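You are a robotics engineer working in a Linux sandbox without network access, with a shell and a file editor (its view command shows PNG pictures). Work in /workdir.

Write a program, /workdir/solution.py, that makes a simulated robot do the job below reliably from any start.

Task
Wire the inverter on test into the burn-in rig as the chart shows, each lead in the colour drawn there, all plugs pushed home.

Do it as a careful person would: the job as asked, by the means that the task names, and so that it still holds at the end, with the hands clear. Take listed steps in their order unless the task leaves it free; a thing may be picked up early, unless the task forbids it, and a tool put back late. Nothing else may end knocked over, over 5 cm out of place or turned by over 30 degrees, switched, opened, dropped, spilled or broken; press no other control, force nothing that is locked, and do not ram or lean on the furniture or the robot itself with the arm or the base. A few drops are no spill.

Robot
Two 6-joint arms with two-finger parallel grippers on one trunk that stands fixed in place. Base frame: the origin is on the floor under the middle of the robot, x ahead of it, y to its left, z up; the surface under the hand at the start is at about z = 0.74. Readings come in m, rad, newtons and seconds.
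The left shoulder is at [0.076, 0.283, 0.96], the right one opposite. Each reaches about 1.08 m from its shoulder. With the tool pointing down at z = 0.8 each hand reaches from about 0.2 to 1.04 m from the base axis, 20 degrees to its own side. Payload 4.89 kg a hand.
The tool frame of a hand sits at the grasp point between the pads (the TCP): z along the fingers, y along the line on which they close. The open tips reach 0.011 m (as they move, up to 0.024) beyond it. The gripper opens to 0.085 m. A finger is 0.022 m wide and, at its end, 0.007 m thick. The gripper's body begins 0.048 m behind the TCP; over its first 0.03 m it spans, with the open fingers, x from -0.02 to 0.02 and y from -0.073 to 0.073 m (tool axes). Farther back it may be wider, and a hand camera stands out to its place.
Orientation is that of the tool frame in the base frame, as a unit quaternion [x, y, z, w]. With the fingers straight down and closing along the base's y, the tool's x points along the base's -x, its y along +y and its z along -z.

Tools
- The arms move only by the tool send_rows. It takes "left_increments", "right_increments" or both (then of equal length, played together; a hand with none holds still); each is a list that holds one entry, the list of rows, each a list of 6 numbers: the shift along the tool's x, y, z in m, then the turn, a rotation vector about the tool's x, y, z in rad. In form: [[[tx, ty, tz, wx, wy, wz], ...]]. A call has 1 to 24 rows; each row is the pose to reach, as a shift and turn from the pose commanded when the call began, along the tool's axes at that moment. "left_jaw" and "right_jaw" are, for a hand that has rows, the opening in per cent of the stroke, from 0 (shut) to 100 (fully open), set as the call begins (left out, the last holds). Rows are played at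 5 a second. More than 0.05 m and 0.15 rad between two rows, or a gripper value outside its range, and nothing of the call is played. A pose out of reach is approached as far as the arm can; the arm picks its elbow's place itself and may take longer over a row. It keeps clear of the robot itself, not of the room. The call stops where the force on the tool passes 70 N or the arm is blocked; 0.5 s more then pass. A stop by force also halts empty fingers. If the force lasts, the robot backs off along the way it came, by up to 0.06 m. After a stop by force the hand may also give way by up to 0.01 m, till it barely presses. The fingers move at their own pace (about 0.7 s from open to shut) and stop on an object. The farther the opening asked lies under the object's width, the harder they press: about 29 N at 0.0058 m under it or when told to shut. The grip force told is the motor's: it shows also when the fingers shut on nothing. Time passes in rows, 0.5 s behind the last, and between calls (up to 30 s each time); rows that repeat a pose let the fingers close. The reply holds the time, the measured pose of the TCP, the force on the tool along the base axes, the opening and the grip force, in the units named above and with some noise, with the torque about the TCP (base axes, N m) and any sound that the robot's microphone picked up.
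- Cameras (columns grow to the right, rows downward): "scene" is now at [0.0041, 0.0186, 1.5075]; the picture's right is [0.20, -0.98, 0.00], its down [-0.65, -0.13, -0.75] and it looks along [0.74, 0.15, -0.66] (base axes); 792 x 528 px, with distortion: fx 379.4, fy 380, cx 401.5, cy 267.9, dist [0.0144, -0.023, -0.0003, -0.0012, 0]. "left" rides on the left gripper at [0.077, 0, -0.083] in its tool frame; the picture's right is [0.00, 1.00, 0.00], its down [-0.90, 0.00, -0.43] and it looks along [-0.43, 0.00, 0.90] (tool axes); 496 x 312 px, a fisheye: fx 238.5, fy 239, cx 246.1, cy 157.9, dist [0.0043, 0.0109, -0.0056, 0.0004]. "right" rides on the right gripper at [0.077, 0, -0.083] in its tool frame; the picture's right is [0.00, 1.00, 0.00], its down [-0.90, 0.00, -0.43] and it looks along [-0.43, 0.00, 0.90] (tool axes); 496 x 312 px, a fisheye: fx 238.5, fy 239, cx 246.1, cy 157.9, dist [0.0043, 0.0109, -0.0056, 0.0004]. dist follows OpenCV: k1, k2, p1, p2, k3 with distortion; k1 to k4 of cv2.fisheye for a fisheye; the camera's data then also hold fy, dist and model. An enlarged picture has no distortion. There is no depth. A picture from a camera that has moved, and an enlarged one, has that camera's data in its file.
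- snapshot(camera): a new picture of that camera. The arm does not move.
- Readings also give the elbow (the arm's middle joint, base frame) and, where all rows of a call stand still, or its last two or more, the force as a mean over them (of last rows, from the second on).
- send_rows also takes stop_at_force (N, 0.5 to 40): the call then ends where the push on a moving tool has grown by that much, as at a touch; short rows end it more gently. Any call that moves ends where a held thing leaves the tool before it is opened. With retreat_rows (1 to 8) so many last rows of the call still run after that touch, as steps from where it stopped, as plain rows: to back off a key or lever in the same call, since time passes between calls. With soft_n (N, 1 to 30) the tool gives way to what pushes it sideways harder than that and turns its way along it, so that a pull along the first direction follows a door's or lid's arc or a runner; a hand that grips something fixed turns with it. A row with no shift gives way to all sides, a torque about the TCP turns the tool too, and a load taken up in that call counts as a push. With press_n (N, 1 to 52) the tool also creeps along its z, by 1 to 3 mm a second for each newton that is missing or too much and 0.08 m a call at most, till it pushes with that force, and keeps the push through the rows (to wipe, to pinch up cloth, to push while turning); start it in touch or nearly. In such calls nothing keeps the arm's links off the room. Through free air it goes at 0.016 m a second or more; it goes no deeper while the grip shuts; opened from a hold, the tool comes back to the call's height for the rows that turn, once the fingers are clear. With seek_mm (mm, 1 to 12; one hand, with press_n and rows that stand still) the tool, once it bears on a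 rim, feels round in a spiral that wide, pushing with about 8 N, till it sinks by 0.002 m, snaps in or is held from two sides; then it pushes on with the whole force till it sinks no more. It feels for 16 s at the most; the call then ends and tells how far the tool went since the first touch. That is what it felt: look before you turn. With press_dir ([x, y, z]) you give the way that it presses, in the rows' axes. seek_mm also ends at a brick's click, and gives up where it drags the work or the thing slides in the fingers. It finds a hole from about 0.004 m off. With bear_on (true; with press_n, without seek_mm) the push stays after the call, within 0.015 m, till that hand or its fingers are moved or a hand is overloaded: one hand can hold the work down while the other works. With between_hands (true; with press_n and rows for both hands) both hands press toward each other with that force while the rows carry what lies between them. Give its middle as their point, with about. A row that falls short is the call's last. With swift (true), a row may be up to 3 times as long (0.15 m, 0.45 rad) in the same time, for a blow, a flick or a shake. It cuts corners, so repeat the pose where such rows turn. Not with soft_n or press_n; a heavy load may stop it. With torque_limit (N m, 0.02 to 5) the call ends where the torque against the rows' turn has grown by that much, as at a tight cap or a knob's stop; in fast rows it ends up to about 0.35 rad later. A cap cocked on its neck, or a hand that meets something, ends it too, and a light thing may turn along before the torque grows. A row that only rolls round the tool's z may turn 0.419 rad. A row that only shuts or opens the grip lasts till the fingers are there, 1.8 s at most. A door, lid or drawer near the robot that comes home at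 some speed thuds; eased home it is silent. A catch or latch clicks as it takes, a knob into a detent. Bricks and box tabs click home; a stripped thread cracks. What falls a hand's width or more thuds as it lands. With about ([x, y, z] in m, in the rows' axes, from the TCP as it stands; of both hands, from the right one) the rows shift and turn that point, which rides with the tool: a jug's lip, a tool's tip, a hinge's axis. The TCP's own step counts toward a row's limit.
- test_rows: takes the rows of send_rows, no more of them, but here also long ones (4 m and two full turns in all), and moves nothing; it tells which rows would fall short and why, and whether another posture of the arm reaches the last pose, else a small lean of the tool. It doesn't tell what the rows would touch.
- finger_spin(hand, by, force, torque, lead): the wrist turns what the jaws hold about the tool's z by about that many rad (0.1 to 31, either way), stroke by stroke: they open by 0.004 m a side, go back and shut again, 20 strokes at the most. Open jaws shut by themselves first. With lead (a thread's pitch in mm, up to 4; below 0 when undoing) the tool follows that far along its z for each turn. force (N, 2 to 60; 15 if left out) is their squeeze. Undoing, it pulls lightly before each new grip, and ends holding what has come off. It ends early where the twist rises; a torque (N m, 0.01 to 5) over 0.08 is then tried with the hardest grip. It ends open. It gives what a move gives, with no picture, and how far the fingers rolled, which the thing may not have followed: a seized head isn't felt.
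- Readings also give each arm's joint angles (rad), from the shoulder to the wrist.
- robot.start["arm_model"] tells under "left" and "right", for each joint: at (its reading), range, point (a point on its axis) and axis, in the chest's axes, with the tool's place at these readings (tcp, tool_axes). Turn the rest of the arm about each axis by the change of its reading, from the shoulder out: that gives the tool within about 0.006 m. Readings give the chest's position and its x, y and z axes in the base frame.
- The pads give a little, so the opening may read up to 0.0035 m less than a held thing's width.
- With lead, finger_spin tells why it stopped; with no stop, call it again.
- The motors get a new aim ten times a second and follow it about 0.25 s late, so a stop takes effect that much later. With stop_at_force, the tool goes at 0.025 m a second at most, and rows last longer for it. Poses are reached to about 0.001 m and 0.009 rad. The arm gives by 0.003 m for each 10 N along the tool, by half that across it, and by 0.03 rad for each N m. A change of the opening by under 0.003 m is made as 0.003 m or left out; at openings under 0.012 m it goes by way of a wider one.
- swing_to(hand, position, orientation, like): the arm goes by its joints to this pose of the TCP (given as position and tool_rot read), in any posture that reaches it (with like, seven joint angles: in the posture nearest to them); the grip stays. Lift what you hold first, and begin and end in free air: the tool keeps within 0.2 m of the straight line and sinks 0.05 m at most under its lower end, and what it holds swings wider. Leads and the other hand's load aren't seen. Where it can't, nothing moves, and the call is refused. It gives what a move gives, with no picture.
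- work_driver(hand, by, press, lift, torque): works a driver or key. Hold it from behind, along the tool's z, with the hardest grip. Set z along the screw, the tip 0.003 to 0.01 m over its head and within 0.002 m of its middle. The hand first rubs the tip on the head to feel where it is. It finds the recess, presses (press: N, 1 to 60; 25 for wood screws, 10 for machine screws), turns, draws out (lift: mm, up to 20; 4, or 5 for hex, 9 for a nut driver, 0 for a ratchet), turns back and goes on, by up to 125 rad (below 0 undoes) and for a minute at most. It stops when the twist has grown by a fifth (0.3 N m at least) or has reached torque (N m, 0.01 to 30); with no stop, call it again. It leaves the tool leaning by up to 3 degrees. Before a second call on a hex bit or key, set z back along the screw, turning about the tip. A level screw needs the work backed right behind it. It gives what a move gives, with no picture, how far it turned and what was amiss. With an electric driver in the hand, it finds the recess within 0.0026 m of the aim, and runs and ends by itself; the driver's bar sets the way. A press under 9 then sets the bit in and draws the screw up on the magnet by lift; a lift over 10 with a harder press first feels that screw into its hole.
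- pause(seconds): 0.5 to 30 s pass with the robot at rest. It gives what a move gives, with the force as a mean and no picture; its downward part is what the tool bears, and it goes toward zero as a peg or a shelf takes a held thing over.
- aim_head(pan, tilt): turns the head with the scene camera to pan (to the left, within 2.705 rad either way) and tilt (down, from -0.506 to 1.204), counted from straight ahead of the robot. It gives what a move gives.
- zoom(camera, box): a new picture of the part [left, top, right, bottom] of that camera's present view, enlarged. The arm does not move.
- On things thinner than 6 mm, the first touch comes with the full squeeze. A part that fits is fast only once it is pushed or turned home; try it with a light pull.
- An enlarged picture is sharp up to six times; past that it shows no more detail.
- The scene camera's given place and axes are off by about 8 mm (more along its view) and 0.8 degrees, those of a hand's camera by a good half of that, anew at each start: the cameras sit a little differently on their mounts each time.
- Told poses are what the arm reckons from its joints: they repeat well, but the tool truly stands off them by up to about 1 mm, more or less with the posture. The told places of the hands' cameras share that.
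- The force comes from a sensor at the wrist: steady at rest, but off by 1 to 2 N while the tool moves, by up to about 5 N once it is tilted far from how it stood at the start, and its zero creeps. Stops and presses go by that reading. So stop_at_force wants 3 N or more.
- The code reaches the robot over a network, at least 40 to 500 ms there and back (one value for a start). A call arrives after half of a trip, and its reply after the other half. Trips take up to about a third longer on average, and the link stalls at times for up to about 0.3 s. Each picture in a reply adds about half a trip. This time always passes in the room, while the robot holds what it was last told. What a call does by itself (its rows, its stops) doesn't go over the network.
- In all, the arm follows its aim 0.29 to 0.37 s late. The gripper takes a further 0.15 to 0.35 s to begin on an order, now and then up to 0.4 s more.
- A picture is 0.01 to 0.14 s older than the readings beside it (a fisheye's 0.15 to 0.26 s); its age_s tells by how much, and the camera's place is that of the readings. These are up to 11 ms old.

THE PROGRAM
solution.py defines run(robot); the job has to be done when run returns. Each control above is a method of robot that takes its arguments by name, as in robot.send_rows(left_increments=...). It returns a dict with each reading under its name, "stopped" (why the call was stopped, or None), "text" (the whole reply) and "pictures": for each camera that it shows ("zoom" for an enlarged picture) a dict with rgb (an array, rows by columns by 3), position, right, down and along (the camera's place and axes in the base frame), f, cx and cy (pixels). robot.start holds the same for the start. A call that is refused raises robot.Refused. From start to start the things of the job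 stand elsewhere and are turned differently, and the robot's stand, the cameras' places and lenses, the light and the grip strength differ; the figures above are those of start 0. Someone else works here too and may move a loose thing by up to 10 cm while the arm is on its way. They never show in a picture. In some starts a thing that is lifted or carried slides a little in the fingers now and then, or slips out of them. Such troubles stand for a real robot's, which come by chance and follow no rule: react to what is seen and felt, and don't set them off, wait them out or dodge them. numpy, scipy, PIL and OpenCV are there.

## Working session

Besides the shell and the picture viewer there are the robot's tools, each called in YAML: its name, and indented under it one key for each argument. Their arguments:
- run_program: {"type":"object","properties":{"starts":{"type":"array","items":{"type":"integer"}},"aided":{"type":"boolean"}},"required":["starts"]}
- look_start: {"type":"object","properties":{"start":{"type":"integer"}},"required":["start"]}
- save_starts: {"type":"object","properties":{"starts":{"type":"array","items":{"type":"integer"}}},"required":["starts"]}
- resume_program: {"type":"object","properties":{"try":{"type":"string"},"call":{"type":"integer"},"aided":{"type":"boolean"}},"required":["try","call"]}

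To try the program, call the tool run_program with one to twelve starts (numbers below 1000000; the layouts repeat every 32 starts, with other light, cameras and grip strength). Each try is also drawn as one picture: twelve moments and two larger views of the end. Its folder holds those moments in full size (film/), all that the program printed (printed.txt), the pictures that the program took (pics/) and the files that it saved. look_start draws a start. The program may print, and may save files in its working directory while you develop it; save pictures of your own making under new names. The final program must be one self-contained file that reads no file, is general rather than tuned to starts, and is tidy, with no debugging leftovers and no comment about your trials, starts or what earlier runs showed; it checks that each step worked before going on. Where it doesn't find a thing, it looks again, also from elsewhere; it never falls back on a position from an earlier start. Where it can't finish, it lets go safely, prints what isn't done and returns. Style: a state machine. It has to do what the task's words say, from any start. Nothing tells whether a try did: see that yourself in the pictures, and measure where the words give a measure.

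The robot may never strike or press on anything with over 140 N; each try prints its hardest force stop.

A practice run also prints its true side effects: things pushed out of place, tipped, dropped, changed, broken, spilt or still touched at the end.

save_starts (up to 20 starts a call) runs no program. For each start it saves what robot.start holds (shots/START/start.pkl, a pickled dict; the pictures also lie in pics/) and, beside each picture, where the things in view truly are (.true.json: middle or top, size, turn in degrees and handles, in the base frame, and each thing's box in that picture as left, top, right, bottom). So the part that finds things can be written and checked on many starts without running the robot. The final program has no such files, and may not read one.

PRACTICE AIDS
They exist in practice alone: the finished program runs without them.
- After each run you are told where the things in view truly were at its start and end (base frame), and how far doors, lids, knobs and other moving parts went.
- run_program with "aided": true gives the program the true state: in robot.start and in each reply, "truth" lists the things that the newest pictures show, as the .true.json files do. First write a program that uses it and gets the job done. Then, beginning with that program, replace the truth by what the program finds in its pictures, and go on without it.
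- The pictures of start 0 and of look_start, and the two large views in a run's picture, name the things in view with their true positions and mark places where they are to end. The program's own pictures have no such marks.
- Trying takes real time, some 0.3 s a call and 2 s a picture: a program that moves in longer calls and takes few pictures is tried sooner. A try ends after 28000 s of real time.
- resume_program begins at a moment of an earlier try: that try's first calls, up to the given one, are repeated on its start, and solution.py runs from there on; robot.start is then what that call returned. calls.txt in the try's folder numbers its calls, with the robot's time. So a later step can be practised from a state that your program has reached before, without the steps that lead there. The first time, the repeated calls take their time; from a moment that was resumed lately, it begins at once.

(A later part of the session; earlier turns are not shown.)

```bash
cd /workdir && cat src/a_head.py src/c_robot.py
```

```text
"""Wires the inverter on test into the burn-in rig.

The scene camera surveys the bench, and a hand's camera guides each grasp and each
insertion.  The job itself is the state machine in the class Job.
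"""
import itertools
from dataclasses import dataclass

import cv2
import numpy as np
from scipy import ndimage
from scipy.optimize import least_squares
from scipy.spatial import cKDTree
from scipy.spatial.transform import Rotation

UP = np.array([0.0, 0.0, 1.0])

# The rig.  Its twelve sockets, from left to right: name, colour, distance from the first.
SOCKETS = [
    ("supply +", "red", 0.0), ("supply -", "black", 0.050),
    ("ammeter IN", "red", 0.141), ("ammeter OUT", "red", 0.189),
    ("inverter DC-", "black", 0.263), ("inverter DC+", "red", 0.309),
    ("inverter L", "brown", 0.375), ("inverter N", "blue", 0.421),
    ("inverter EARTH", "green", 0.467),
    ("load L", "brown", 0.545), ("load N", "blue", 0.595), ("load EARTH", "green", 0.645),
]
NAME, COLOUR, OFFSET = zip(*SOCKETS)
CHART = [(0, 2), (1, 4), (3, 5), (6, 9), (7, 10), (8, 11)]
MATE = dict(CHART + [line[::-1] for line in CHART])
COLOURS = ("red", "black", "brown", "blue", "green")
SOCKET_HEIGHT = 0.042
DISC_RADIUS = 0.010
RING_RADIUS = 0.0028
RIG_HEIGHT = 0.130
RIG_HALF_WIDTH = 0.39
BENCH_HEIGHT = 0.74
BENCH_DEPTH = 0.28

# A lead.  Places along a plug count from its middle toward its pin.
TAIL, SHOULDER, WAIST, FACE, TIP = -0.028, -0.018, -0.009, 0.012, 0.028
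TAIL_RADIUS, NECK_RADIUS, BODY_RADIUS, RIM_RADIUS = 0.0026, 0.0040, 0.0060, 0.0054
CABLE_RADIUS, CABLE_LENGTH = 0.002, 0.35

# The hands.
STROKE = 0.085
FINGER_REACH = 0.024
FINGER_HALF_WIDTH = 0.011
FINGER_THICKNESS = 0.007
FINGERTIP_MARK = np.array([FINGER_HALF_WIDTH, 0.0, 0.0202])
MOUNT_DOUBT = [0.006, 0.006, 0.012, 0.01, 0.01, 0.01]
WORK_TILT, PRESS_TILT = 0.25, 0.04
ARM_FOOT = np.array([0.06, 0.42])
ARM_REACH = 0.90
PARK_HEIGHT = BENCH_HEIGHT + 0.26
WRIST_LENGTH = 0.25
ARM_GIVE = 0.00022
ARM_SAG = 0.15

# The job: how far a seated plug may seem to stand out (more if it has snapped in and a further
# press did not move it) and to creep out later, the pull that tells of a caught cable, and how
# many tries a socket may take.
HOME_GAP, PROVEN_GAP, CREEP = 0.0015, 0.0025, 0.0006
SNAG_FORCE = 9
PATIENCE = 16


def unit(v):
    return v / np.linalg.norm(v, axis=-1, keepdims=True)


def heading(yaw):
    return np.stack([np.cos(yaw), np.sin(yaw), np.zeros_like(yaw)], -1)


def wrapped(angle):
    return (angle + np.pi) % (2 * np.pi) - np.pi


def ramp(value, zero, one):
    return np.clip((value - zero) / (one - zero), 0, 1)


def turned(rotvec):
    return Rotation.from_rotvec(rotvec).as_matrix()


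def pointing(yaw, tilt):
    """The tool's axes when its fingers point down, leaning by `tilt` toward `yaw`."""
    return turned(yaw * UP) @ turned([0, -tilt, 0]) @ np.diag([-1.0, 1.0, -1.0])


@dataclass
class Pose:
    position: np.ndarray
    axes: np.ndarray

    @property
    def yaw(self):
        return np.arctan2(-self.axes[0, 1], self.axes[1, 1])

    def shifted(self, shift):
        return Pose(self.position + shift, self.axes)

    def local(self, points):
        return (points - self.position) @ self.axes

    def outer(self, points):
        return self.position + points @ self.axes.T


@dataclass
class Rig:
    """The row of sockets: its middle, and the way that plugs go in."""
    middle: np.ndarray
    yaw: float = 0.0

    @property
    def inward(self):
        return heading(self.yaw)

    @property
    def left(self):
        return heading(self.yaw + np.pi / 2)

    @property
    def sockets(self):
        return self.middle + np.outer(OFFSET[-1] / 2 - np.array(OFFSET), self.left)

    @property
    def bench(self):
        return self.middle[2] - SOCKET_HEIGHT

    def depth(self, points):
        """How far points lie behind the panels; below zero in front of them."""
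        return (points - self.middle) @ self.inward

    def on_bench(self, depth, left, height=0.0):
        return self.middle + depth * self.inward + left * self.left + (height - SOCKET_HEIGHT) * UP

    def seated(self, socket):
        """The plug as it sits when it is home in this socket."""
        return Plug(COLOUR[socket], self.sockets[socket] - FACE * self.inward, self.inward)


@dataclass(eq=False)
class Plug:
    colour: str
    middle: np.ndarray
    axis: np.ndarray

    @property
    def yaw(self):
        return np.arctan2(self.axis[1], self.axis[0])

    @property
    def pitch(self):
        return np.arcsin(self.axis[2])

    def at(self, along):
        return self.middle + np.multiply.outer(along, self.axis)

    def seen_from(self, pose):
        return Plug(self.colour, pose.local(self.middle), self.axis @ pose.axes)

    def carried_by(self, pose):
        return Plug(self.colour, pose.outer(self.middle), pose.axes @ self.axis)



# ---------------------------------------------------------------- the robot

class Camera:
    """Takes enlarged pictures; `fix` is the error of its mounting, as far as it is known."""

    def __init__(self, robot, name):
        picture = robot.start["pictures"][name]
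        self.robot, self.name, self.fix = robot, name, np.zeros(6)
        self.f, self.centre = picture["f"], np.array([picture["cx"], picture["cy"]])
        self.size = np.array(picture["rgb"].shape[1::-1])
        self.fisheye = picture.get("model") == "fisheye"

    def look(self, pose, points):
        """A view of the box round these points, for the camera standing at `pose`."""
        local = pose.local(np.array(points))
        radius = np.linalg.norm(local[:, :2], axis=1, keepdims=True) + 1e-9
        angle = np.minimum(np.arctan2(radius, local[:, 2:]), 1.3)
        pixels = self.centre + self.f * local[:, :2] / radius * (angle if self.fisheye else np.tan(angle))
        low = np.clip(pixels.min(0), 0, self.size - 40)
        high = np.clip(pixels.max(0), low + 40, self.size)
        box = [int(edge) for edge in (*low, *high)]
        return View(self.robot.zoom(camera=self.name, box=box)["pictures"]["zoom"], self.fix)


class Arm:
    """An arm with its gripper and its camera.  `rig` is the rig as that camera sees it."""

    def __init__(self, robot, name):
        self.robot, self.name, self.side = robot, name, 1 if name == "left" else -1
        self.foot = ARM_FOOT * [1, self.side]
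        self.camera, self.rig, self.yaw, self.snapped = Camera(robot, name), None, 0.0, False
        self.idle_force = np.zeros(3)
        self._read(robot.start)
        eye = camera_pose(robot.start["pictures"][name])
        self.mount = Pose(self.pose.local(eye.position), self.pose.axes.T @ eye.axes)

    def _read(self, reply):
        self.pose = Pose(np.array(reply[f"{self.name}_position"]),
                         Rotation.from_quat(reply[f"{self.name}_tool_rot"]).as_matrix())
        self.yaw += wrapped(self.pose.yaw - self.yaw)
        self.force = np.array(reply[f"{self.name}_ft_force"]) - self.idle_force
        self.width = reply[f"{self.name}_width"]
        self.stopped = reply["stopped"]
        self.snapped |= "snap" in reply["text"]

    def tare(self):
        """Counts forces and sounds from now on."""
        self.idle_force = self.idle_force + self.force
        self.force, self.snapped = np.zeros(3), False

    def _send(self, rows, opening=None, **options):
        options[f"{self.name}_increments"] = [np.asarray(rows, float).tolist()]
        if opening is not None:
            options[f"{self.name}_jaw"] = 100 * opening / STROKE
        self._read(self.robot.send_rows(**options))

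    def wrist(self, pose):
        return (pose.position - WRIST_LENGTH * pose.axes[:, 2])[:2] - self.foot

    def roll(self, pose):
        """How far the wrist is rolled at this pose."""
        return wrapped(pose.yaw - np.arctan2(*self.wrist(pose)[::-1]))

    def reaches(self, pose):
        return np.linalg.norm(self.wrist(pose)) < ARM_REACH and abs(self.roll(pose)) < 2.8

    def _route(self, goals, paces):
        """Poses that lead through the goals without winding the wrist past its ends."""
        route, start, yaw = [], self.pose, self.yaw
        for goal, pace in zip(goals, np.broadcast_to(paces, len(goals))):
            turn = np.arctan2(*self.wrist(goal)[::-1]) + self.roll(goal) - yaw
            lean = Rotation.from_matrix((turned(turn * UP) @ start.axes).T @ goal.axes).as_rotvec()
            shift = goal.position - start.position
            count = int(0.98 + max(np.linalg.norm(shift) / pace,
                                   (abs(turn) + np.linalg.norm(lean)) / np.clip(5 * pace, 0.03, 0.14)))
            route += [Pose(start.position + share * shift,
                           turned(share * turn * UP) @ start.axes @ turned(share * lean))
                      for share in np.arange(1, count + 1) / count]
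            start, yaw = goal, yaw + turn
        return route

    def move(self, *goals, pace=0.045, opening=None, **options):
        """Goes through the goals by `pace` metres a row.  Tells whether nothing stopped it."""
        route = self._route(goals, pace) + [goals[-1]]
        for first in range(0, len(route), 20):
            rows = [[*self.pose.local(pose.position),
                     *Rotation.from_matrix(self.pose.axes.T @ pose.axes).as_rotvec()]
                    for pose in route[first:first + 20]]
            if first:
                lead = np.multiply.outer([1 / 3, 2 / 3], rows[0])
                rows = [*lead, *rows]
            self._send(rows, opening, **options)
            if self.stopped:
                return False
        return True

    def settle(self, goal):
        """Takes out what is left of the way to the goal."""
        for _ in range(2):
            if np.linalg.norm(goal.position - self.pose.position) > 0.0005:
                self.move(goal, pace=0.01)

    def set_jaws(self, opening, shift=np.zeros(3)):
        self._send([[*shift @ self.pose.axes, 0, 0, 0]] * 3, opening)

    def relax(self):
        """Yields to the force on the tool, so that the hand does not spring when it opens."""
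        for _ in range(2):
            if np.linalg.norm(self.force) > 6:
                self.move(self.pose.shifted(ARM_GIVE * self.force), pace=0.003)

    def seek(self, direction):
        """Feels round for a hole in what the held pin bears on, and pushes the pin in."""
        self._send(np.zeros((3, 6)), press_n=15, seek_mm=5, press_dir=(direction @ self.pose.axes).tolist())

    def drive(self, line, held_at, way, length, limit):
        """Pushes the held plug along `way` till it snaps, by `length` and with `limit` N at most.

        Under load the arm sags and swerves, which would cock the pin.  So each step leads
        the tool's point `held_at` back to its height at the pose `line`, and yields sideways.
        """
        start, side = line.outer(held_at), np.cross(UP, way)
        height = start[2]
        for _ in range(16):
            now, last = self.pose.outer(held_at), self.snapped
            if (now - start) @ way > length or -self.force @ way > (20 if last else limit):
                break
            height += ARM_GIVE * (self.force[2] - np.clip(self.force[2], -2.5, 2.5))
            step = 0.002 if last else 0.003
            shift = (step * way + (height - now[2] + ARM_SAG * step) * UP
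                     + 0.7 * ARM_GIVE * (self.force @ side) * side)
            turn = Rotation.from_matrix(self.pose.axes.T @ line.axes).as_rotvec()
            self._send([[*shift @ self.pose.axes, *turn]] * 3, about=held_at.tolist())
            print("   drive", (1e3 * (self.pose.outer(held_at) - start)).round(1), self.force.round(1), self.width, self.snapped)  # dev
            if last or self.stopped:
                break
        self.relax()

    def park(self, **options):
        """Takes the hand out of the scene camera's view of the bench.  Tells whether it got there."""
        goal = Pose(np.array([0.5, 0.62 * self.side, PARK_HEIGHT]), pointing(0.0, 0.0))
        return np.linalg.norm(goal.position - self.pose.position) < 0.02 or self.travel(goal, **options)

    def leave(self):
        """Rises out of the cables' reach and parks, slowly.  Tells whether nothing held it back."""
        above = self.pose.shifted((PARK_HEIGHT - self.pose.position[2]) * UP - 0.05 * self.rig.inward)
        return self.move(above, stop_at_force=SNAG_FORCE) and self.park(stop_at_force=SNAG_FORCE)

    def travel(self, *goals, **options):
        """Goes to the goals by way of a height that clears the rig."""
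        level = BENCH_HEIGHT + RIG_HEIGHT + 0.045
        ends = [end.shifted(max(level - end.position[2], 0) * UP) for end in (self.pose, goals[0])]
        return self.move(*ends, *goals, **options)

    def look_down(self, eye, tilt, points):
        """Takes the camera to `eye`, high over the bench, and looks at the points."""
        axes = pointing(self.rig.yaw, tilt)
        self.travel(Pose(eye - axes @ self.mount.position, axes), opening=STROKE)
        return self.look(points)

    def look(self, points):
        """Lets the arm come to rest, since pictures lag behind the readings, and takes a view."""
        self._read(self.robot.pause(seconds=0.5))
        eye = Pose(self.pose.outer(self.mount.position), self.pose.axes @ self.mount.axes)
        return self.camera.look(eye, points)


def around(points, margin):
    """The points, each with its neighbours at this distance along the base's axes."""
    return (np.atleast_2d(points)[:, None] + margin * np.vstack([np.eye(3), -np.eye(3)])).reshape(-1, 3)
```

```bash
cd /workdir && cat src/b_vision.py
```

```text
# ---------------------------------------------------------------- pictures

def camera_pose(picture):
    u, _, vt = np.linalg.svd(np.column_stack([picture[k] for k in ("right", "down", "along")]))
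    return Pose(np.array(picture["position"], float), u @ vt)


class View:
    """An enlarged (pinhole) picture, with its camera's place put right by `fix`."""

    def __init__(self, picture, fix):
        self.rgb = picture["rgb"].astype(np.float32)
        self.told = camera_pose(picture)
        self.f, self.centre = picture["f"], np.array([picture["cx"], picture["cy"]])
        dimmest = self.rgb.min(2)
        low, high = np.percentile(dimmest, [82, 97])
        self.white = np.median(self.rgb[(dimmest >= low) & (dimmest <= high)], axis=0) + 1
        self.put_right(fix)

    def put_right(self, fix):
        self.eye = self.told.outer(fix[:3])
        self.axes = self.told.axes @ turned(fix[3:])

    def pixels(self, points):
        local = (points - self.eye) @ self.axes
        return self.centre + self.f * local[..., :2] / np.maximum(local[..., 2:], 1e-3)

    def pixel_size(self, point):
        return np.linalg.norm(point - self.eye) / self.f

    def sample(self, points):
        """White-balanced colours at a grid of points; NaN outside the picture."""
        uv = self.pixels(points).astype(np.float32)
        rgb = cv2.remap(self.rgb, uv[..., 0], uv[..., 1], cv2.INTER_LINEAR,
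                        borderMode=cv2.BORDER_CONSTANT, borderValue=(np.nan,) * 3)
        return rgb / self.white


def colour_shares(rgb, ground=1.0):
    """For each colour of lead, how much (0 to 1) the white-balanced pixels look like it."""
    rgb = np.nan_to_num(rgb, nan=1.0)
    red, green, blue = np.moveaxis(rgb, -1, 0)
    high = rgb.max(-1)
    chroma = high - rgb.min(-1)
    vivid = ramp(chroma / (high + 1e-3), 0.22, 0.42) * ramp(chroma, 0.05, 0.11)
    brownish = ramp((green - blue) / (chroma + 1e-3), 0.10, 0.22)
    return {"red": vivid * (red >= high) * (1 - brownish),
            "brown": vivid * (red >= high) * brownish,
            "blue": vivid * (blue >= high),
            "green": vivid * (green >= high),
            "black": (1 - vivid) * ramp(high / ground, 0.58, 0.38)}


def paleness(rgb):
    """High on the bench and the panels, low on every lead and socket."""
    return np.nan_to_num(1.5 * rgb.min(-1) - 0.5 * rgb.max(-1))


# ---------------------------------------------------------------- the rig

def spokes(rig, count):
    angles = np.linspace(0, 2 * np.pi, count, endpoint=False)
    return np.outer(np.cos(angles), rig.left) + np.outer(np.sin(angles), UP), angles


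def refine_disc(view, rig, centre):
    """The exact middle of the round disc near this point of the panels, or None."""
    ways, angles = spokes(rig, 48)
    basis = np.column_stack([np.cos(angles), np.sin(angles), np.ones(48),
                             np.cos(2 * angles), np.sin(2 * angles)])
    radii = np.arange(0.006, 0.0145, 0.0001)
    tolerance = max(0.0004, 0.6 * view.pixel_size(centre))
    for _ in range(2):
        profile = paleness(view.sample(centre + ways[:, None] * radii[:, None]))
        slope = ndimage.gaussian_filter1d(profile, 4, axis=1, order=1, mode="nearest")
        edge = radii[slope.argmax(1)]
        good = slope.max(1) > 0.5 * np.median(slope.max(1))
        for factor in (3, 1.5, 1):
            if good.sum() < 20:
                return None
            fit = np.linalg.lstsq(basis[good], edge[good], rcond=None)[0]
            good = np.abs(basis @ fit - edge) < factor * tolerance
        centre = centre + fit[0] * rig.left + fit[1] * UP
    return centre if good.sum() >= 40 else None


def find_discs(view, rig, half_height):
    """Coloured discs on a pale ground in the plane of the panels: [(colour, point)]."""
    step = 0.0007
    points = (rig.middle + np.arange(-half_height, half_height, step)[:, None, None] * UP
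              + np.arange(-0.55, 0.55, step)[:, None] * rig.left)
    shade = np.log(np.nan_to_num(view.sample(points)).min(2) + 0.04)
    size = int(1.4 * DISC_RADIUS / step)
    rows, columns = np.mgrid[-size:size + 1, -size:size + 1] * step / DISC_RADIUS
    radius, angle = np.hypot(rows, columns), np.arctan2(rows, columns)
    contrast = np.inf
    for way in np.arange(8) * np.pi / 4:
        sector = np.cos(angle - way) > 0.85
        inner = sector & (radius > 0.45) & (radius < 0.8)
        outer = sector & (radius > 1.13) & (radius < 1.35)
        kernel = outer / outer.sum() - inner / inner.sum()
        contrast = np.minimum(contrast, cv2.filter2D(shade, -1, kernel))
    peaks = (contrast == ndimage.maximum_filter(contrast, 2 * size)) & (contrast > 0.3)
    discs = []
    for point in points[peaks]:
        centre = refine_disc(view, rig, point)
        if centre is not None:
            rings = centre + DISC_RADIUS * np.multiply.outer([0.65, 1.25], spokes(rig, 16)[0])
            inside, outside = np.median(np.nan_to_num(view.sample(rings)), axis=1)
            shares = colour_shares(inside / (outside + 1e-3))
            discs.append((max(shares, key=shares.get), centre))
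    return discs


def match_discs(discs, rig, slack):
    """Which disc is which socket, by their colours and spacing: {socket: point}."""
    sockets, best = rig.sockets, {}
    named = [(i, point) for colour, point in discs for i in range(12) if COLOUR[i] == colour
             and np.linalg.norm(point - sockets[i]) < slack]
    for (i, first), (j, second) in itertools.permutations(named, 2):
        if i >= j:
            continue
        run = (second - first) / (OFFSET[j] - OFFSET[i])
        if np.linalg.norm(run + rig.left) < 0.25:
            match = {k: point for k, point in named
                     if np.linalg.norm(first + run * (OFFSET[k] - OFFSET[i]) - point) < 0.005}
            best = max(best, match, key=len)
    return best


def sight(view, rig, half_height, slack):
    """The view, with the sockets that it shows: (view, {socket: pixel})."""
    match = match_discs(find_discs(view, rig, half_height), rig, slack)
    return view, {socket: view.pixels(point) for socket, point in match.items()}


def find_fingertips(view, tool):
    """Where the shut fingers end in the picture, at the dark seam between their pads, or None."""
    step = 0.00005
    along, across = np.arange(-0.017, 0.01, step), np.arange(-0.018, 0.018, step)
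    points = tool.outer(FINGERTIP_MARK + along[:, None, None] * [0, 0, 1] + across[:, None] * [0, 1, 0])
    rgb = np.nan_to_num(view.sample(points))
    shade = ndimage.gaussian_filter1d(np.median(rgb[along < -0.011].mean(2), axis=0), 10)
    left, right = (np.roll(shade, round(aside / step)) for aside in (0.0022, -0.0022))
    seam = (np.minimum(left, right) - shade) * (np.maximum(left, right) < 0.75) * (np.abs(across) < 0.012)
    near = np.abs(across - across[seam.argmax()]) < 0.001
    column = np.where(near, ndimage.gaussian_filter1d(shade, 10, order=2), -np.inf).argmax()
    flanks = rgb[:, np.abs(np.abs(across - across[column]) - 0.003) < 0.0015]
    edges = np.linalg.norm(ndimage.gaussian_filter(flanks, (4, 4, 0), order=(1, 0, 0)), axis=2)
    row = np.where(along > -0.01, np.sqrt(edges).mean(1), 0).argmax()
    return view.pixels(points[row, column]) if seam.max() > 0.3 * shade[column] else None


def adjust(sightings, rig, rig_doubt, marks=()):
    """Fits the rig's place and the camera's mounting error to [(view, {socket: pixel})].

    `marks` are further points whose place is known: [(view, point, pixel)].
    Returns the rig, the error, and the typical misfit in pixels.
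    """
    doubt = np.concatenate([rig_doubt, MOUNT_DOUBT])

    def unpack(x):
        change = x * doubt
        return Rig(rig.middle + change[:3], rig.yaw + change[3]), change[4:]

    def misfit(x):
        trial, fix = unpack(x)
        sockets = [(view, trial.sockets[list(seen)], list(seen.values())) for view, seen in sightings]
        errors = []
        for view, points, pixels in [*sockets, *marks]:
            view.put_right(fix)
            errors.append(np.ravel(view.pixels(points) - pixels))
        return np.concatenate(errors)

    x = least_squares(lambda x: np.concatenate([misfit(x) / 0.4, x]), np.zeros(10)).x
    return *unpack(x), np.sqrt(np.mean(misfit(x) ** 2))


def find_hole(view, rig, guess):
    """The middle of the pale ring round a socket's hole near `guess`, or None.

    Of the points on the line of sight it gives the nearest to `guess`.
    """
    step, half = 0.0001, 85
    span = np.arange(-half, half + 1) * step
    points = guess + span[:, None, None] * UP + span[:, None] * rig.left
    shade = np.log(np.nan_to_num(view.sample(points)).min(2) + 0.04)
    rows, columns = np.mgrid[-42:43, -42:43] * step
    off_ring, angle = np.hypot(rows, columns) - RING_RADIUS, np.arctan2(rows, columns)
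    ridges = []
    for way in np.arange(8) * np.pi / 4:
        sector = np.cos(angle - way) > 0.92
        bands = [sector & (np.abs(off_ring - at) < 0.0002) for at in (0, -0.0008, 0.0008)]
        ring, inside, outside = (cv2.filter2D(shade, -1, band / band.sum()) for band in bands)
        ridges.append(ring - np.maximum(inside, outside))
    score = np.sort(ridges, axis=0)[:6].mean(0)[42:-42, 42:-42]
    best = np.unravel_index(score.argmax(), score.shape)
    if score[best] < 0.12:
        return None
    ray = unit(points[42:-42, 42:-42][best] - view.eye)
    return view.eye + ray * (ray @ (guess - view.eye))


# ---------------------------------------------------------------- plugs

def outline(plug, eye, held=False):
    """Points on the outline of a plug's coloured part as seen from `eye`.

    Returns the points, their outward normals and their places along the plug.  The flanks
    of a held plug's body are left out, since the fingers touch them.
    """
    to_eye = eye - plug.middle
    near = unit(to_eye - (to_eye @ plug.axis) * plug.axis)
    side = np.cross(plug.axis, near)
    facing = -np.sign(to_eye @ plug.axis + 1e-9)
    flare = (NECK_RADIUS - TAIL_RADIUS) / (SHOULDER - TAIL)
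    taper = (RIM_RADIUS - BODY_RADIUS) / (FACE - TAIL)
    flanks = [(s, TAIL_RADIUS + flare * (s - TAIL), flare) for s in np.linspace(-0.027, -0.023, 6)]
    if not held:
        flanks += [(s, BODY_RADIUS + taper * (s - TAIL), taper) for s in np.linspace(-0.016, 0.011, 12)]
    rims = ([(FACE, RIM_RADIUS, a, 1) for a in np.linspace(0.45, 1.15, 7)]
            + [(SHOULDER, RIM_RADIUS, a, -1) for a in (0.85, 1.0)]
            + [(TAIL, TAIL_RADIUS, a, -1) for a in (1.0, 1.15)])
    rows = []
    for out in (side, -side):
        for along, radius, slope in flanks:
            lean = -slope * facing * abs(to_eye @ plug.axis) / (to_eye @ near)
            lean = np.clip(radius / (to_eye @ near) - lean, -0.9, 0.9)
            spoke = out * np.sqrt(1 - lean ** 2) + near * lean
            rows.append((plug.at(along) + radius * spoke, plug.axis + slope * spoke, out, along))
        for along, radius, angle, end in rims:
            bulge = near * facing * end
            spoke = out * np.sin(angle) + bulge * np.cos(angle)
            tangent = out * np.cos(angle) - bulge * np.sin(angle)
            rows.append((plug.at(along) + radius * spoke, tangent, out + end * plug.axis, along))
    points, tangents, outward, along = (np.array(column) for column in zip(*rows))
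    normals = unit(np.cross(points - eye, tangents))
    return points, normals * np.sign(np.sum(normals * outward, 1))[:, None], along


def edge_merit(colour, inside, outside):
    """How much (0 to 1) pairs of pixels look like a plug of this colour against paler ground."""
    ground = np.nan_to_num(outside.min(-1)) + 1e-3
    own = colour_shares(inside, 1.5 * ground)[colour]
    return (ramp(own, 0.2, 0.6) * ramp(paleness(outside) - paleness(inside), 0.05, 0.10)
            * np.isfinite(inside[..., 0]))


def plug_edges(view, plug, reach, held):
    """Where the picture shows the plug's outline: points, normals and outward offsets."""
    points, normals, _ = outline(plug, view.eye, held)
    pixel = view.pixel_size(plug.middle)
    step = max(pixel / 2, 0.00005)
    band = round(max(2.5 * pixel, 0.0005 if held else 0.001) / step)
    count = int(reach / step) + band + 1
    offsets = np.arange(-count, count + 1) * step
    rgb = view.sample(points[:, None] + offsets[:, None] * normals[:, None])
    pale = paleness(rgb)
    slope = ndimage.gaussian_filter1d(pale, max(pixel / step, 1.5), axis=1, order=1, mode="nearest")
    merit = slope * edge_merit(plug.colour, np.roll(rgb, band, 1), np.roll(rgb, -band, 1))
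    merit[:, :band + 1] = merit[:, -band - 1:] = 0
    index, rows = merit.argmax(1), np.arange(len(points))
    before, peak, after = (slope[rows, index + k] for k in (-1, 0, 1))
    found = (merit[rows, index] > 0) & (peak >= before) & (peak >= after)
    nudge = 0.5 * (before - after) / np.minimum(before - 2 * peak + after, -1e-9)
    return points[found], normals[found], (offsets[index] + nudge * step)[found]


def fit_plug(views, plug, doubt, reach=0.003, held=False):
    """Fits a plug to its outline in the views.  Returns it and the share of outline that agrees.

    `doubt` tells how far it may lie from where it is given: along, sideways, upward,
    in yaw and in pitch.  Blur and gloss swell or shrink the outline, so the widths of the
    body and of the strain relief are fitted too.
    """
    side = unit(np.cross(UP, plug.axis))
    frame = np.array([plug.axis, side, np.cross(plug.axis, side)])
    noise = 0.00005 + 0.3 * np.mean([view.pixel_size(plug.middle) for view in views])
    doubt, change, fitted = np.append(doubt, [0.0002, 0.0004]), np.zeros(7), plug
    for scale in (1, 1, 0.6, 0.4, 0.25, 0.15, 0.1):
        window = max(reach * scale, 5 * noise)
        edges = [plug_edges(view, fitted, window, held) for view in views]
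        points, normals, offsets = (np.concatenate(part) for part in zip(*edges))
        arms = np.cross(points - fitted.middle, normals)
        relief = (points - fitted.middle) @ fitted.axis < SHOULDER - 0.002
        slopes = np.column_stack([normals @ frame.T, arms @ frame[2], -arms @ frame[1], ~relief, relief])
        offsets, step = offsets - slopes[:, 5:] @ change[5:], np.zeros(7)
        for _ in range(4):
            weight = 1 / (1 + ((offsets - slopes @ step) / (0.4 * window)) ** 2) ** 2 / (2 * noise) ** 2
            step = np.linalg.solve(slopes.T * weight @ slopes + np.diag(doubt ** -2),
                                   slopes.T * weight @ offsets - change / doubt ** 2)
        change += step
        fitted = Plug(plug.colour, plug.middle + change[:3] @ frame,
                      unit(plug.axis + np.tan(change[3:5]) @ frame[1:]))
    agreeing = np.abs(offsets - slopes @ step) < 2.5 * noise
    return fitted, agreeing.sum() / (len(views) * len(outline(plug, views[0].eye, held)[0]))


def find_lying_plug(views, plug, propped):
    """The plug as two views show it.  `propped` tells that its cable may well be holding its tail up."""
    fits = [fit_plug(views, plug, [0.002, 0.002, 0.0004, 0.05, 0.007])]
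    for pitch in (0, -0.15, -0.3, -0.45, -0.6) if propped else (0,):
        start = Plug(plug.colour, plug.middle - 0.013 * pitch * UP, unit(plug.axis + np.tan(pitch) * UP))
        raised, agreement = fit_plug(views, start, [0.002, 0.002, 0.004, 0.05, 0.2], 0.005)
        fits.append((raised, agreement - (0.05 if propped else 0.15)))
    print("lying", [(round(p.pitch, 2), round(1e3 * (p.middle - plug.middle)[2], 1), round(a, 2)) for p, a in fits])  # dev
    return max(fits, key=lambda fit: fit[1])[0]


def search_held_plug(view, plug):
    """The least slide between the fingers that lays the plug's outline on the picture's."""
    side = unit(np.cross(UP, plug.axis))
    up = np.cross(plug.axis, side)
    across = unit(np.cross(side, plug.middle - view.eye))
    slides = np.linspace(-0.012, 0.012, 81)
    best, best_score = plug, -np.inf
    for pitch, aside in itertools.product(np.linspace(-0.6, 0.6, 49), (0, -0.0004, 0.0004)):
        axis = unit(plug.axis + np.tan(pitch) * up)
        trial = Plug(plug.colour, plug.at(WAIST) - WAIST * axis + aside * side, axis)
        points, normals, _ = outline(trial, view.eye, held=True)
        points = points + np.outer(slides, across)[:, None]
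        inside, outside = (view.sample(points + gap * normals) for gap in (-0.0004, 0.0004))
        score = edge_merit(plug.colour, inside, outside).sum(1) - 200 * np.abs(slides) - 4 * abs(pitch)
        if score.max() > best_score:
            best_score = score.max()
            best = Plug(plug.colour, trial.middle + slides[score.argmax()] * across, axis)
    return best


def find_held_plug(view, expected):
    """The held plug, also if it has slid in the fingers, and the share of outline that agrees."""
    plug, agreement = fit_plug([view], expected, [0.0007, 0.0005, 0.0005, 0.015, 0.025], 0.0015, held=True)
    slid, better = fit_plug([view], search_held_plug(view, expected),
                            [0.0007, 0.0005, 0.0005, 0.015, 0.05], 0.001, held=True)
    print("held", (1e3 * (plug.at(TIP) - expected.at(TIP))).round(1), plug.axis[1:].round(3), round(agreement, 2), "| slid", (1e3 * (slid.at(TIP) - expected.at(TIP))).round(1), slid.axis[1:].round(3), round(better, 2))  # dev
    return (slid, better) if better > agreement + 0.08 else (plug, agreement)


class Plan:
    """A map of the leads in a box of the bench, from views that were taken from one place."""

    def __init__(self, views, rig, low, high, step):
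        self.rig, self.low, self.step, self.eye = rig, np.array(low[:2]), step, views[0].eye
        self.level = rig.bench + BODY_RADIUS
        x, y = np.meshgrid(*(np.arange(a, b, step) for a, b in zip(low[:2], high[:2])), indexing="ij")
        self.points = np.stack([x, y, np.full_like(x, self.level)], -1)
        rgb = views[0].sample(self.points)
        for view in views[1:]:
            rgb = np.where(np.isnan(rgb), view.sample(self.points), rgb)
        size = int(0.04 / step) | 1
        smooth = cv2.blur(np.nan_to_num(rgb, nan=1.0).min(2), (3, 3))
        ground = cv2.morphologyEx(smooth, cv2.MORPH_CLOSE, np.ones((size, size), np.uint8))
        self.shares = colour_shares(rgb, ground + 1e-3)
        depth = rig.depth(self.points)
        for colour in ("black", "green"):
            self.shares[colour] *= (ground > 0.35) & (depth > -BENCH_DEPTH)
        self.bench = (depth < -0.005) & (depth > -BENCH_DEPTH)
        self.taken = np.maximum(np.minimum(sum(self.shares.values()), 1), np.isnan(rgb[..., 0]))

    def flattened(self, points):
        """Where points show on the map."""
        return self.eye + (points - self.eye) * (self.level - self.eye[2]) / (points - self.eye)[..., 2:]

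    def read(self, layer, points, outside=0.0):
        index = np.rint((points[..., :2] - self.low) / self.step).astype(int)
        within = np.all((index >= 0) & (index < layer.shape), -1)
        index = np.where(within[..., None], index, 0)
        return np.where(within, layer[index[..., 0], index[..., 1]], outside)

    def add_pins(self, plugs):
        """Marks the bare pins as taken, since their metal looks like the bench."""
        for plug in plugs:
            self.taken[self.near(plug.at(np.linspace(FACE, TIP, 9)), 0.0025)] = 1

    def near(self, points, distance):
        """The cells of the map within this distance of the points."""
        gaps = cKDTree(points[:, :2]).query(self.points[..., :2], distance_upper_bound=distance)[0]
        return np.isfinite(gaps)

    def others(self, colour):
        return np.minimum(sum(self.shares[other] for other in COLOURS if other != colour), 1)

    def plugs(self, colour):
        """The loose plugs of one colour, the clearest first."""
        own = self.shares[colour] * self.bench
        other = self.others(colour) * self.bench
        width = int(0.008 / self.step) | 1
        thick = cv2.blur(own, (width, width)) > 0.6
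        labels, count = ndimage.label(thick)
        stride = max(round(0.0015 / self.step), 1)
        found = []
        for label in range(1, count + 1):
            blob = labels == label
            if blob.sum() * self.step ** 2 > 3e-5:
                blob = ndimage.binary_dilation(blob, iterations=2 * stride)
                spots = self.points[::stride, ::stride][blob[::stride, ::stride]][:3000]
                found += self._match(colour, spots, own + 0.6 * other, own)
        kept = []
        for _, plug in sorted(found, key=lambda item: -item[0]):
            gaps = [np.linalg.norm(plug.at(np.linspace(-0.014, 0.008, 5))[:, None]
                                   - rival.at(np.linspace(SHOULDER, FACE, 9)), axis=2).min()
                    for rival in kept]
            if min(gaps, default=1) > 0.007:
                kept.append(plug)
        return kept

    def _match(self, colour, spots, covered, own):
        """Tries a plug's shape at these spots in every direction: [(score, plug)]."""
        centre, found = spots.mean(0), []
        for yaw in np.arange(72) * np.pi / 36:
            plug = Plug(colour, centre, heading(yaw))
            points, normals, along = outline(plug, self.eye)
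            body = (along > SHOULDER) & (along < FACE)

            def mean(layer, probes):
                return self.read(layer, spots[:, None] + self.flattened(probes) - centre).mean(1)

            core = np.vstack([(points - 0.0018 * normals)[body | (along == FACE)],
                              plug.at(np.linspace(-0.014, 0.009, 8))])
            filled, truly = mean(np.minimum(covered, 1), core), mean(own, core)
            score = (filled - 0.4 * mean(own, (points + 0.003 * normals)[body])
                     + 0.25 * (mean(covered, plug.at(np.linspace(-0.034, -0.021, 6))) - 1)
                     - 0.25 * mean(own, np.vstack([(points + 0.003 * normals)[along == FACE],
                                                   plug.at(np.linspace(0.021, 0.030, 10))]))
                     - 0.25 * mean(own, (points + 0.0028 * normals)[along < SHOULDER]))
            score = np.where((truly > 0.55) & (score > 0.6), score, 0)
            for _ in range(3):
                best = score.argmax()
                if score[best] > 0:
                    found.append((score[best], Plug(colour, spots[best], plug.axis)))
                score[np.linalg.norm(spots - spots[best], axis=1) < 0.01] = 0
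        return found

    def follow(self, plug, length):
        """Follows the cable from a plug's tail, by a beam search that favours gentle bends.

        Returns, for each 5 mm of the way, the surviving (paths, headings, scores).
        """
        own = self.shares[plug.colour]
        width = int(0.003 / self.step) | 1
        merit = cv2.blur(np.maximum(own, 0.5 * self.others(plug.colour)), (width, width)) - 0.7
        start, behind = self.flattened(plug.at(np.array([TAIL, TAIL - 0.01])))
        yaws = np.full(5, np.arctan2(*(behind - start)[1::-1]))
        paths = (start + np.outer(np.linspace(-0.003, 0.003, 5), heading(yaws[0] + np.pi / 2)))[:, None]
        scores, stages = np.zeros(5), []
        bends = np.array([0, -0.1, 0.1, -0.22, 0.22, -0.4, 0.4, -0.65, 0.65])
        for _ in range(round(length / 0.005)):
            yaw = (yaws[:, None] + bends).ravel()
            parent = np.repeat(np.arange(len(yaws)), len(bends))
            end = paths[parent, -1] + 0.005 * heading(yaw)
            score = (scores[parent] + self.read(merit, end, -0.2) - 1.5 * np.tile(bends, len(yaws)) ** 2
                     + self.read(merit, end - 0.0025 * heading(yaw), -0.2))
            order = np.argsort(-score)
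            cells = np.rint(np.column_stack([end[order, :2] / 0.0015, yaw[order] / 0.15])).astype(int)
            keep = order[np.sort(np.unique(cells, axis=0, return_index=True)[1])[:400]]
            paths = np.concatenate([paths[parent[keep]], end[keep, None]], 1)
            yaws, scores = yaw[keep], score[keep]
            stages.append((paths, yaws, scores))
        return stages

    def trace(self, plug):
        """The likeliest course of the cable from a plug's tail, in steps of 5 mm."""
        paths, _, scores = self.follow(plug, CABLE_LENGTH)[-1]
        return paths[scores.argmax()]

    def far_end(self, plug):
        """The plug that would lie where the cable from this one ends or leaves the bench."""
        cable = self.trace(plug)
        cable = cable[np.minimum.accumulate(self.rig.depth(cable)) > 0.005 - BENCH_DEPTH]
        axis = unit(cable[-1] - cable[-3])
        return Plug(plug.colour, cable[-1] - TAIL * axis, axis)

    def links(self, plug, ends):
        """How well the cable from `plug` leads to each of the plugs `ends`."""
        best = np.full(len(ends), -100.0)
        for paths, yaws, scores in self.follow(plug, CABLE_LENGTH + 0.07):
            stretch = (0.005 * (paths.shape[1] - 1) - CABLE_LENGTH) / 0.03
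            for i, end in enumerate(ends):
                tail, middle = self.flattened(end.at(np.array([TAIL, 0.0])))
                miss = np.linalg.norm(paths[:, -1] - tail, axis=1) / 0.006
                skew = wrapped(yaws - np.arctan2(*(middle - tail)[1::-1])) / 0.5
                best[i] = max(best[i], np.max(scores - miss ** 2 - skew ** 2 - stretch ** 2))
        return best
```

```bash
cd /workdir && cat src/z_dev.py build.py t163.py ev_end.py; ls; ls -d tries/* 2>/dev/null | tail -30
```

```text
def run(robot):
    import time, traceback, pickle, builtins, re, io, os
    np.set_printoptions(precision=4, suppress=True, linewidth=250)
    out = open("log.txt", "w")
    def show(*a):
        line = re.sub(r"np\.(float64|int64|bool_)\(([^()]*)\)", r"\2", " ".join(map(str, a))).replace("array", "")
        line = re.sub(r"(\d\.\d{4})\d+", r"\1", line)
        out.write(line + "\n"); out.flush()
        if re.match(r"[A-Za-z +-]+: |All|Not|The|Trace|Miss", line): builtins.print(f"{spy.n} {spy.clock}", line[:600])
    globals()["print"] = show
    class Spy:
        def __init__(s): s.start, s.Refused, s.n, s.clock, s.zooms = robot.start, robot.Refused, 0, 0, 0
        def __getattr__(s, name):
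            def call(**k):
                s.n += 1
                r = getattr(robot, name)(**k)
                s.zooms += name == "zoom"
                s.clock = r.get("clock", s.clock)
                heard = [l for l in r["text"].split("\n") if l.startswith("heard") and l != "heard: snap"]
                if heard: show("   ", s.n, heard)
                if r.get("stopped") and "as much as was asked" not in r["stopped"]: show("   ", s.n, "STOPPED", r["stopped"][:140])
                return r
            return call
    spy = Spy(); t0 = time.time()
    if robot.start["clock"] > 1:
        folder = open("/workdir/resume.txt").read().strip()
        spy.start = pickle.load(open(f"/workdir/shots/{int(folder.split('start')[-1]) % 32}/start.pkl", "rb"))
    job = Job(spy)
    state = job.locate_rig
    if robot.start["clock"] > 1:
        c = np.load(open("/workdir/resume.txt").read().strip() + "/cal.npz"); R = lambda a: Rig(a[:3], float(a[3]))
        job.rig, job.scene.fix = R(c["rig"]), c["scene"]
        for arm, r, f in zip(job.arms, c["rigs"], c["fixes"]): arm.rig, arm.camera.fix = R(r), f; arm._read(robot.pause(seconds=0.5))
        job.heard = set(range(12)) - set(map(int, open("/workdir/silent.txt").read().split())); job.pressed = set(range(12)) - job.heard; job.gaps = {}; job.seats = eval(open("/workdir/seats.txt").read())
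        job.scene_pose = camera_pose(spy.snapshot(camera="scene")["pictures"]["scene"])
        first = open("/workdir/first.txt").read().split()
        state = getattr(job, first[0])
        if first[1:]: job.arm, job.socket = job.arms[int(first[1])], int(first[2])
    try:
        stop = int(open("/workdir/stop.txt").read())
        while state and spy.n < stop:
            show(f"[{state.__name__} call {spy.n} zoom {spy.zooms} t {spy.clock} real {time.time() - t0:.0f}]")
            if state.__name__ == "survey":
                np.savez("cal.npz", rig=[*job.rig.middle, job.rig.yaw], scene=job.scene.fix, rigs=[[*a.rig.middle, a.rig.yaw] for a in job.arms], fixes=[a.camera.fix for a in job.arms])
            state = state()
    except Exception:
        show(traceback.format_exc()[-1500:])
    builtins.print("gaps", [round(1e3 * float(g), 1) for g in job.gaps.values()], "real", round(time.time() - t0))
import sys,re
src=''.join(open(f'/workdir/src/{n}.py').read() for n in ('a_head','b_vision','c_robot','d_plan','e_job'))
open('/workdir/core.py','w').write(src)
if 'final' in sys.argv:
    out=re.sub(r'\n{4,}','\n\n\n',''.join(l for l in src.splitlines(True) if not l.rstrip().endswith('# dev')))
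else:
    out=src+open('/workdir/src/z_dev.py').read()
open('/workdir/solution.py','w').write(out)
from first import *
import gh
run=(37,163)
if not glob.glob(rd(run)+'/cal.npz'):
    R,sf,rigs,fixes=fullcal(run); np.savez(rd(run)+'/cal.npz',rig=[*R.middle,R.yaw],scene=sf,rigs=[[*r.middle,r.yaw] for r in rigs],fixes=fixes)
R,sf,rigs,fixes=cal(run); S=surveys(run); fs=zooms(run)
print([s[0].split('/')[-1][:3] for s in S])
j=survey_of(run,S[-2]); print(j.loose, sorted(j.gaps))
f=fs[fs.index(S[-2][2])+1]; v=View(P(f),fixes[0]); spot=j.loose[0].at(WAIST)
plan=Plan([v],rigs[0],spot-0.055,spot+0.055,0.0005); print(f,v.white,plan.plugs('black'))
sv=View(P(S[-2][0]),sf); sv2=View(P(S[-2][1]),sf)
g=lambda a:np.repeat((np.clip(a,0,1)*255).astype(np.uint8)[::-1,::-1,None],3,2)
rgb=np.clip(np.nan_to_num(v.sample(plan.points))*200,0,255).astype(np.uint8)[::-1,::-1]
show([cv2.resize(draw(sv2,j.loose[0]),None,fx=0.7,fy=0.7),v.rgb.astype(np.uint8)]+[cv2.resize(x.copy(),None,fx=1.5,fy=1.5) for x in (rgb,g(plan.shares['black']),g(plan.others('black')))])
import sys
from recal import *
core.print=lambda *a:None
ims=[]; S=1.4 if sys.argv[2:] else 0.68
for d in sorted(glob.glob(f'/workdir/runs/{int(sys.argv[1]):03d}_*')):
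    run=(int(sys.argv[1]),int(d.split('start')[-1])); R,sf,rigs,fixes=fullcal((int(sys.argv[2]),run[1]) if sys.argv[2:] else run)
    views=[View(P(f),sf) for f in zooms(run)[-3:]]
    g=[standing_out(views,R,i) for i in range(12)]
    print(run[1],[None if x is None else round(1e3*float(x),1) for x in g])
    ys=np.arange(0.02,-0.37,-0.0005); xs=np.arange(0.06,-0.17,-0.0005)
    pts=R.on_bench(xs[:,None,None],ys[None,:,None],BODY_RADIUS)
    rgb=views[2].sample(pts); rgb=np.where(np.isnan(rgb),views[0].sample(pts),rgb)
    im=cv2.resize(np.clip(np.nan_to_num(rgb)*200,0,255).astype(np.uint8),None,fx=S,fy=S,interpolation=cv2.INTER_AREA)
    cv2.putText(im,str(run[1]),(3,300),0,0.7,(255,255,0),2); ims.append(im)
show(ims)
__pycache__
aims.pkl
aims2.pkl
build.py
cal0.pkl
common.py
core.py
dbg.py
dev.py
dr.py
dr2.py
dr3.py
ev_aim.py
ev_aim2.py
ev_aim3.py
ev_all.py
ev_between.py
ev_cost.py
ev_end.py
ev_lying.py
ev_over.py
ev_pin.py
ev_seat.py
ev_tip.py
ev_tip2.py
ev_trace.py
exp1.py
exp2.py
exp3.py
exp_head.py
final_a.py
final_b.py
final_c.py
final_d.py
final_e.py
final_f.py
first.pkl
first.py
first.txt
gh.pkl
gh.py
inspects.pkl
lint.py
lying.pkl
mont.py
off.py
old_standing.py
order.py
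pics
recal.py
resume.txt
runs
seats.pkl
seats.txt
seq.py
shots
silent.txt
sol_dev_backup.py
solution.py
src
src_v17
src_v21
src_v28
src_v30
src_v33
src_v36
src_v37
start0
stop.txt
t1.py
t10.py
t11.py
t12.py
t13.py
t14.py
t15.py
t163.py
t2.py
t3.py
t35.py
t35b.py
t36.py
t4.py
t5.py
t6.py
t68.py
t69.py
t7.py
t8.py
t88.py
t88b.py
t9.py
v
vis.py
zl.py
zs.py
```

```bash
cd /workdir && cat first.py recal.py gh.py | head -120; python ev_end.py 037; ls runs/037_start175 runs/037_start175/film; cat runs/037_start175/printed.txt
```

```text
from gh import *
cv2.setNumThreads(1)
def survey_of(run,s):
    R,sf,_,_=cal(run); views=[View(P(f),sf) for f in s]
    plan=Plan(views,R,R.on_bench(-0.36,-0.6),R.on_bench(0.05,0.6),0.001)
    j=Job.__new__(Job); j.rig,j.plan,j.loose=R,plan,[]
    j.gaps={i:g for i in range(12) if (g:=standing_out(views,R,i)) is not None}
    j.gather(plan,views); return j
def one(run):
    j=survey_of(run,surveys(run)[0]); return run,j.rig,leads(j.plan,j.loose,set())
if __name__=='__main__':
    runs={}
    for r in (16,17,21,24,28,30,33):
        for d in sorted(glob.glob(f'/workdir/runs/{r:03d}_*')): s=int(d.split('start')[-1]); runs[s%32]=(r,s)
    print(len(runs))
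    with Pool(2) as p: res=p.map(one,[runs[k] for k in sorted(runs)],1)
    pickle.dump(res,open('first.pkl','wb'))
from off import *
def zooms(run):
    return sorted(glob.glob(rd(run)+'/pics/*_zoom.png'),key=lambda f:int(f.split('/')[-1].split('_')[0]))
def P(f):
    p=json.load(open(f[:-4]+'.json')); p['rgb']=np.array(Image.open(f).convert('RGB')); return p
def byn(run,n): return P(f'{rd(run)}/pics/{n:03d}_zoom.png')
st=pickle.load(open('/workdir/shots/0/start.pkl','rb'))
def mount(name):
    pose=Pose(np.array(st[name+'_position']),Rotation.from_quat(st[name+'_tool_rot']).as_matrix()); eye=camera_pose(st['pictures'][name])
    return Pose(pose.local(eye.position),pose.axes.T@eye.axes)
def recal(run,verbose=False):
    fs=zooms(run); z=np.zeros(6)
    v=View(P(fs[0]),z); guess=Rig(np.array([0.83,0,BENCH_HEIGHT+SOCKET_HEIGHT])); ss=sight(v,guess,0.12,0.4)
    rig,_,_=adjust([ss],guess,[0.3,0.3,0.005,0.1]); out=[]; doubt=[0.03,0.03,0.005,0.05]
    for a in (0,1):
        S=[sight(View(P(f),z),rig,0.04,0.06) for f in fs[1+5*a:5+5*a]]
        _,fix,m0=adjust([s for s in S if s[1]],rig,doubt)
        v=View(P(fs[5+5*a]),fix); out.append((S,fix,m0,v))
    return rig,ss,out
if 0:
    rig,ss,out=recal((24,36)); print(rig)
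    for S,fix,m0,v in out: print([list(s[1]) for s in S],fix,m0)
    print({k:v for k,v in P(zooms((24,36))[5]).items() if k!='rgb'})
    show([o[3].rgb.astype(np.uint8) for o in out])
def tool_of(view,a):
    m=mount(('left','right')[a]); axes=view.told.axes@m.axes.T
    return Pose(view.told.position-axes@m.position,axes)
def fullcal(run):
    rig,ss,out=recal(run); doubt=[0.03,0.03,0.005,0.05]; rigs=[];fixes=[]
    for a,(S,fix,m0,v) in enumerate(out):
        axes=pointing(rig.yaw,-0.1); pose=Pose(v.told.position-axes@np.array([0.077,0,-0.083]),axes)
        r,f,_=adjust([s for s in S if s[1]],rig,doubt,[(v,pose.outer(FINGERTIP_MARK),find_fingertips(v,pose))]); rigs.append(r); fixes.append(f)
    R=Rig(np.mean([r.middle for r in rigs],0),np.mean([r.yaw for r in rigs])); _,sf,_=adjust([ss],R,[1e-5]*4)
    return R,sf,rigs,fixes
class FakeArm(Arm):
    def __init__(s,a): s.side=1-2*a; s.foot=ARM_FOOT*[1,s.side]
import sys
from recal import *
from multiprocessing import Pool
core.print=lambda *a:None
def surveys(run):
    fs=zooms(run); out=[]; k=11
    sc=[np.linalg.norm(np.array(json.load(open(f[:-4]+'.json'))['position'])[2]-1.5)<0.1 for f in fs]
    while k+2<len(fs):
        if all(sc[k:k+3]): out.append(fs[k:k+3]); k+=3
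        else: k+=1
    return out
def one(run):
    try:
        if not glob.glob(rd(run)+'/cal.npz'):
            R,sf,rigs,fixes=fullcal(run); np.savez(rd(run)+'/cal.npz',rig=[*R.middle,R.yaw],scene=sf,rigs=[[*r.middle,r.yaw] for r in rigs],fixes=fixes)
        R,sf,_,_=cal(run); G=[];N=[]
        for s in surveys(run):
            views=[View(P(f),sf) for f in s]; G.append([np.nan if (g:=standing_out(views,R,i)) is None else 1e3*g for i in range(12)]); N.append(int(s[0].split('/')[-1].split('_')[0]))
        return run,np.array(G),N
    except Exception as e: return run,None,str(e)
if __name__=='__main__':
    runs=[(int(d.split('/')[-1][:3]),int(d.split('start')[-1])) for r in (28,30,33) for d in sorted(glob.glob(f'/workdir/runs/{r:03d}_*'))]
    with Pool(4) as p: res=p.map(one,runs)
    pickle.dump(res,open('gh.pkl','wb'))
160 [0.4, 0.6, 0.4, 0.4, 0.3, 0.5, 0.4, 1.1, 0.4, 0.3, 0.7, 0.8]
163 [0.4, None, 0.9, 1.1, 0.7, 0.9, 0.8, 0.7, 0.9, 1.0, 0.3, 0.7]
165 [0.5, 0.3, 0.8, 0.5, 0.7, 0.8, 1.0, 0.7, 1.0, 0.5, 1.2, 1.0]
166 [0.6, 0.4, 0.7, 0.6, 0.3, 0.8, 0.5, 0.9, 0.4, 0.3, 0.6, 0.3]
167 [0.2, -0.0, 0.8, 1.2, 0.2, 0.6, 0.8, 0.5, 0.6, 0.7, 0.0, 0.7]
168 [0.6, 0.2, 0.4, -0.1, 0.5, 0.6, 0.6, 0.8, 0.5, 0.6, 0.2, 0.5]
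171 [0.7, 0.6, 1.0, 1.0, 1.0, 1.1, 1.1, 1.1, 0.8, 1.1, 0.8, 1.0]
173 [0.1, 0.1, 0.7, 0.6, 0.3, 0.1, 0.2, 0.5, 0.2, 0.3, 0.3, 0.3]
174 [0.3, 0.4, 0.5, 0.5, 0.2, 0.5, 0.5, 0.5, 0.8, 0.8, 0.5, 0.9]
175 [0.6, 0.2, 0.7, 0.5, 0.4, 0.7, 0.3, 0.6, 0.9, -0.1, 0.7, 0.6]
176 [0.3, 0.4, 0.6, 0.4, 0.5, 0.7, 0.8, 0.6, 0.4, 0.5, 0.4, 0.6]
177 [0.3, 1.0, 1.3, 0.6, 0.7, 1.0, 1.1, 1.0, 1.1, 1.2, 0.8, 1.2]
runs/037_start175:
calls.txt
film
film.png
pics
printed.txt
solution.py

runs/037_start175/film:
00_0s.png
01_43s.png
02_82s.png
03_159s.png
04_242s.png
05_387s.png
06_565s.png
07_879s.png
08_1054s.png
09_1337s.png
10_1577s.png
11_1890s.png
load EARTH: the plug slipped out of the fingers
load L: no room to grip the plug, drawing it clear
load L: the fingers came down on something
inverter N: no room to grip the plug, drawing it clear
load L: no room to grip the plug, drawing it clear
load L: the fingers came down on something
load L: no room to grip the plug, drawing it clear
load L: a cable hangs on the hand
load L: no room to grip the plug, drawing it clear
load L: no room to grip the plug, drawing it clear
load L: the plug will not go home, taking it out
load L: no room to grip the plug, drawing it clear
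load L: the plug has turned in the fingers
supply -: no room to grip the plug, drawing it clear
load L: a cable hangs on the hand
All six leads are in.
```

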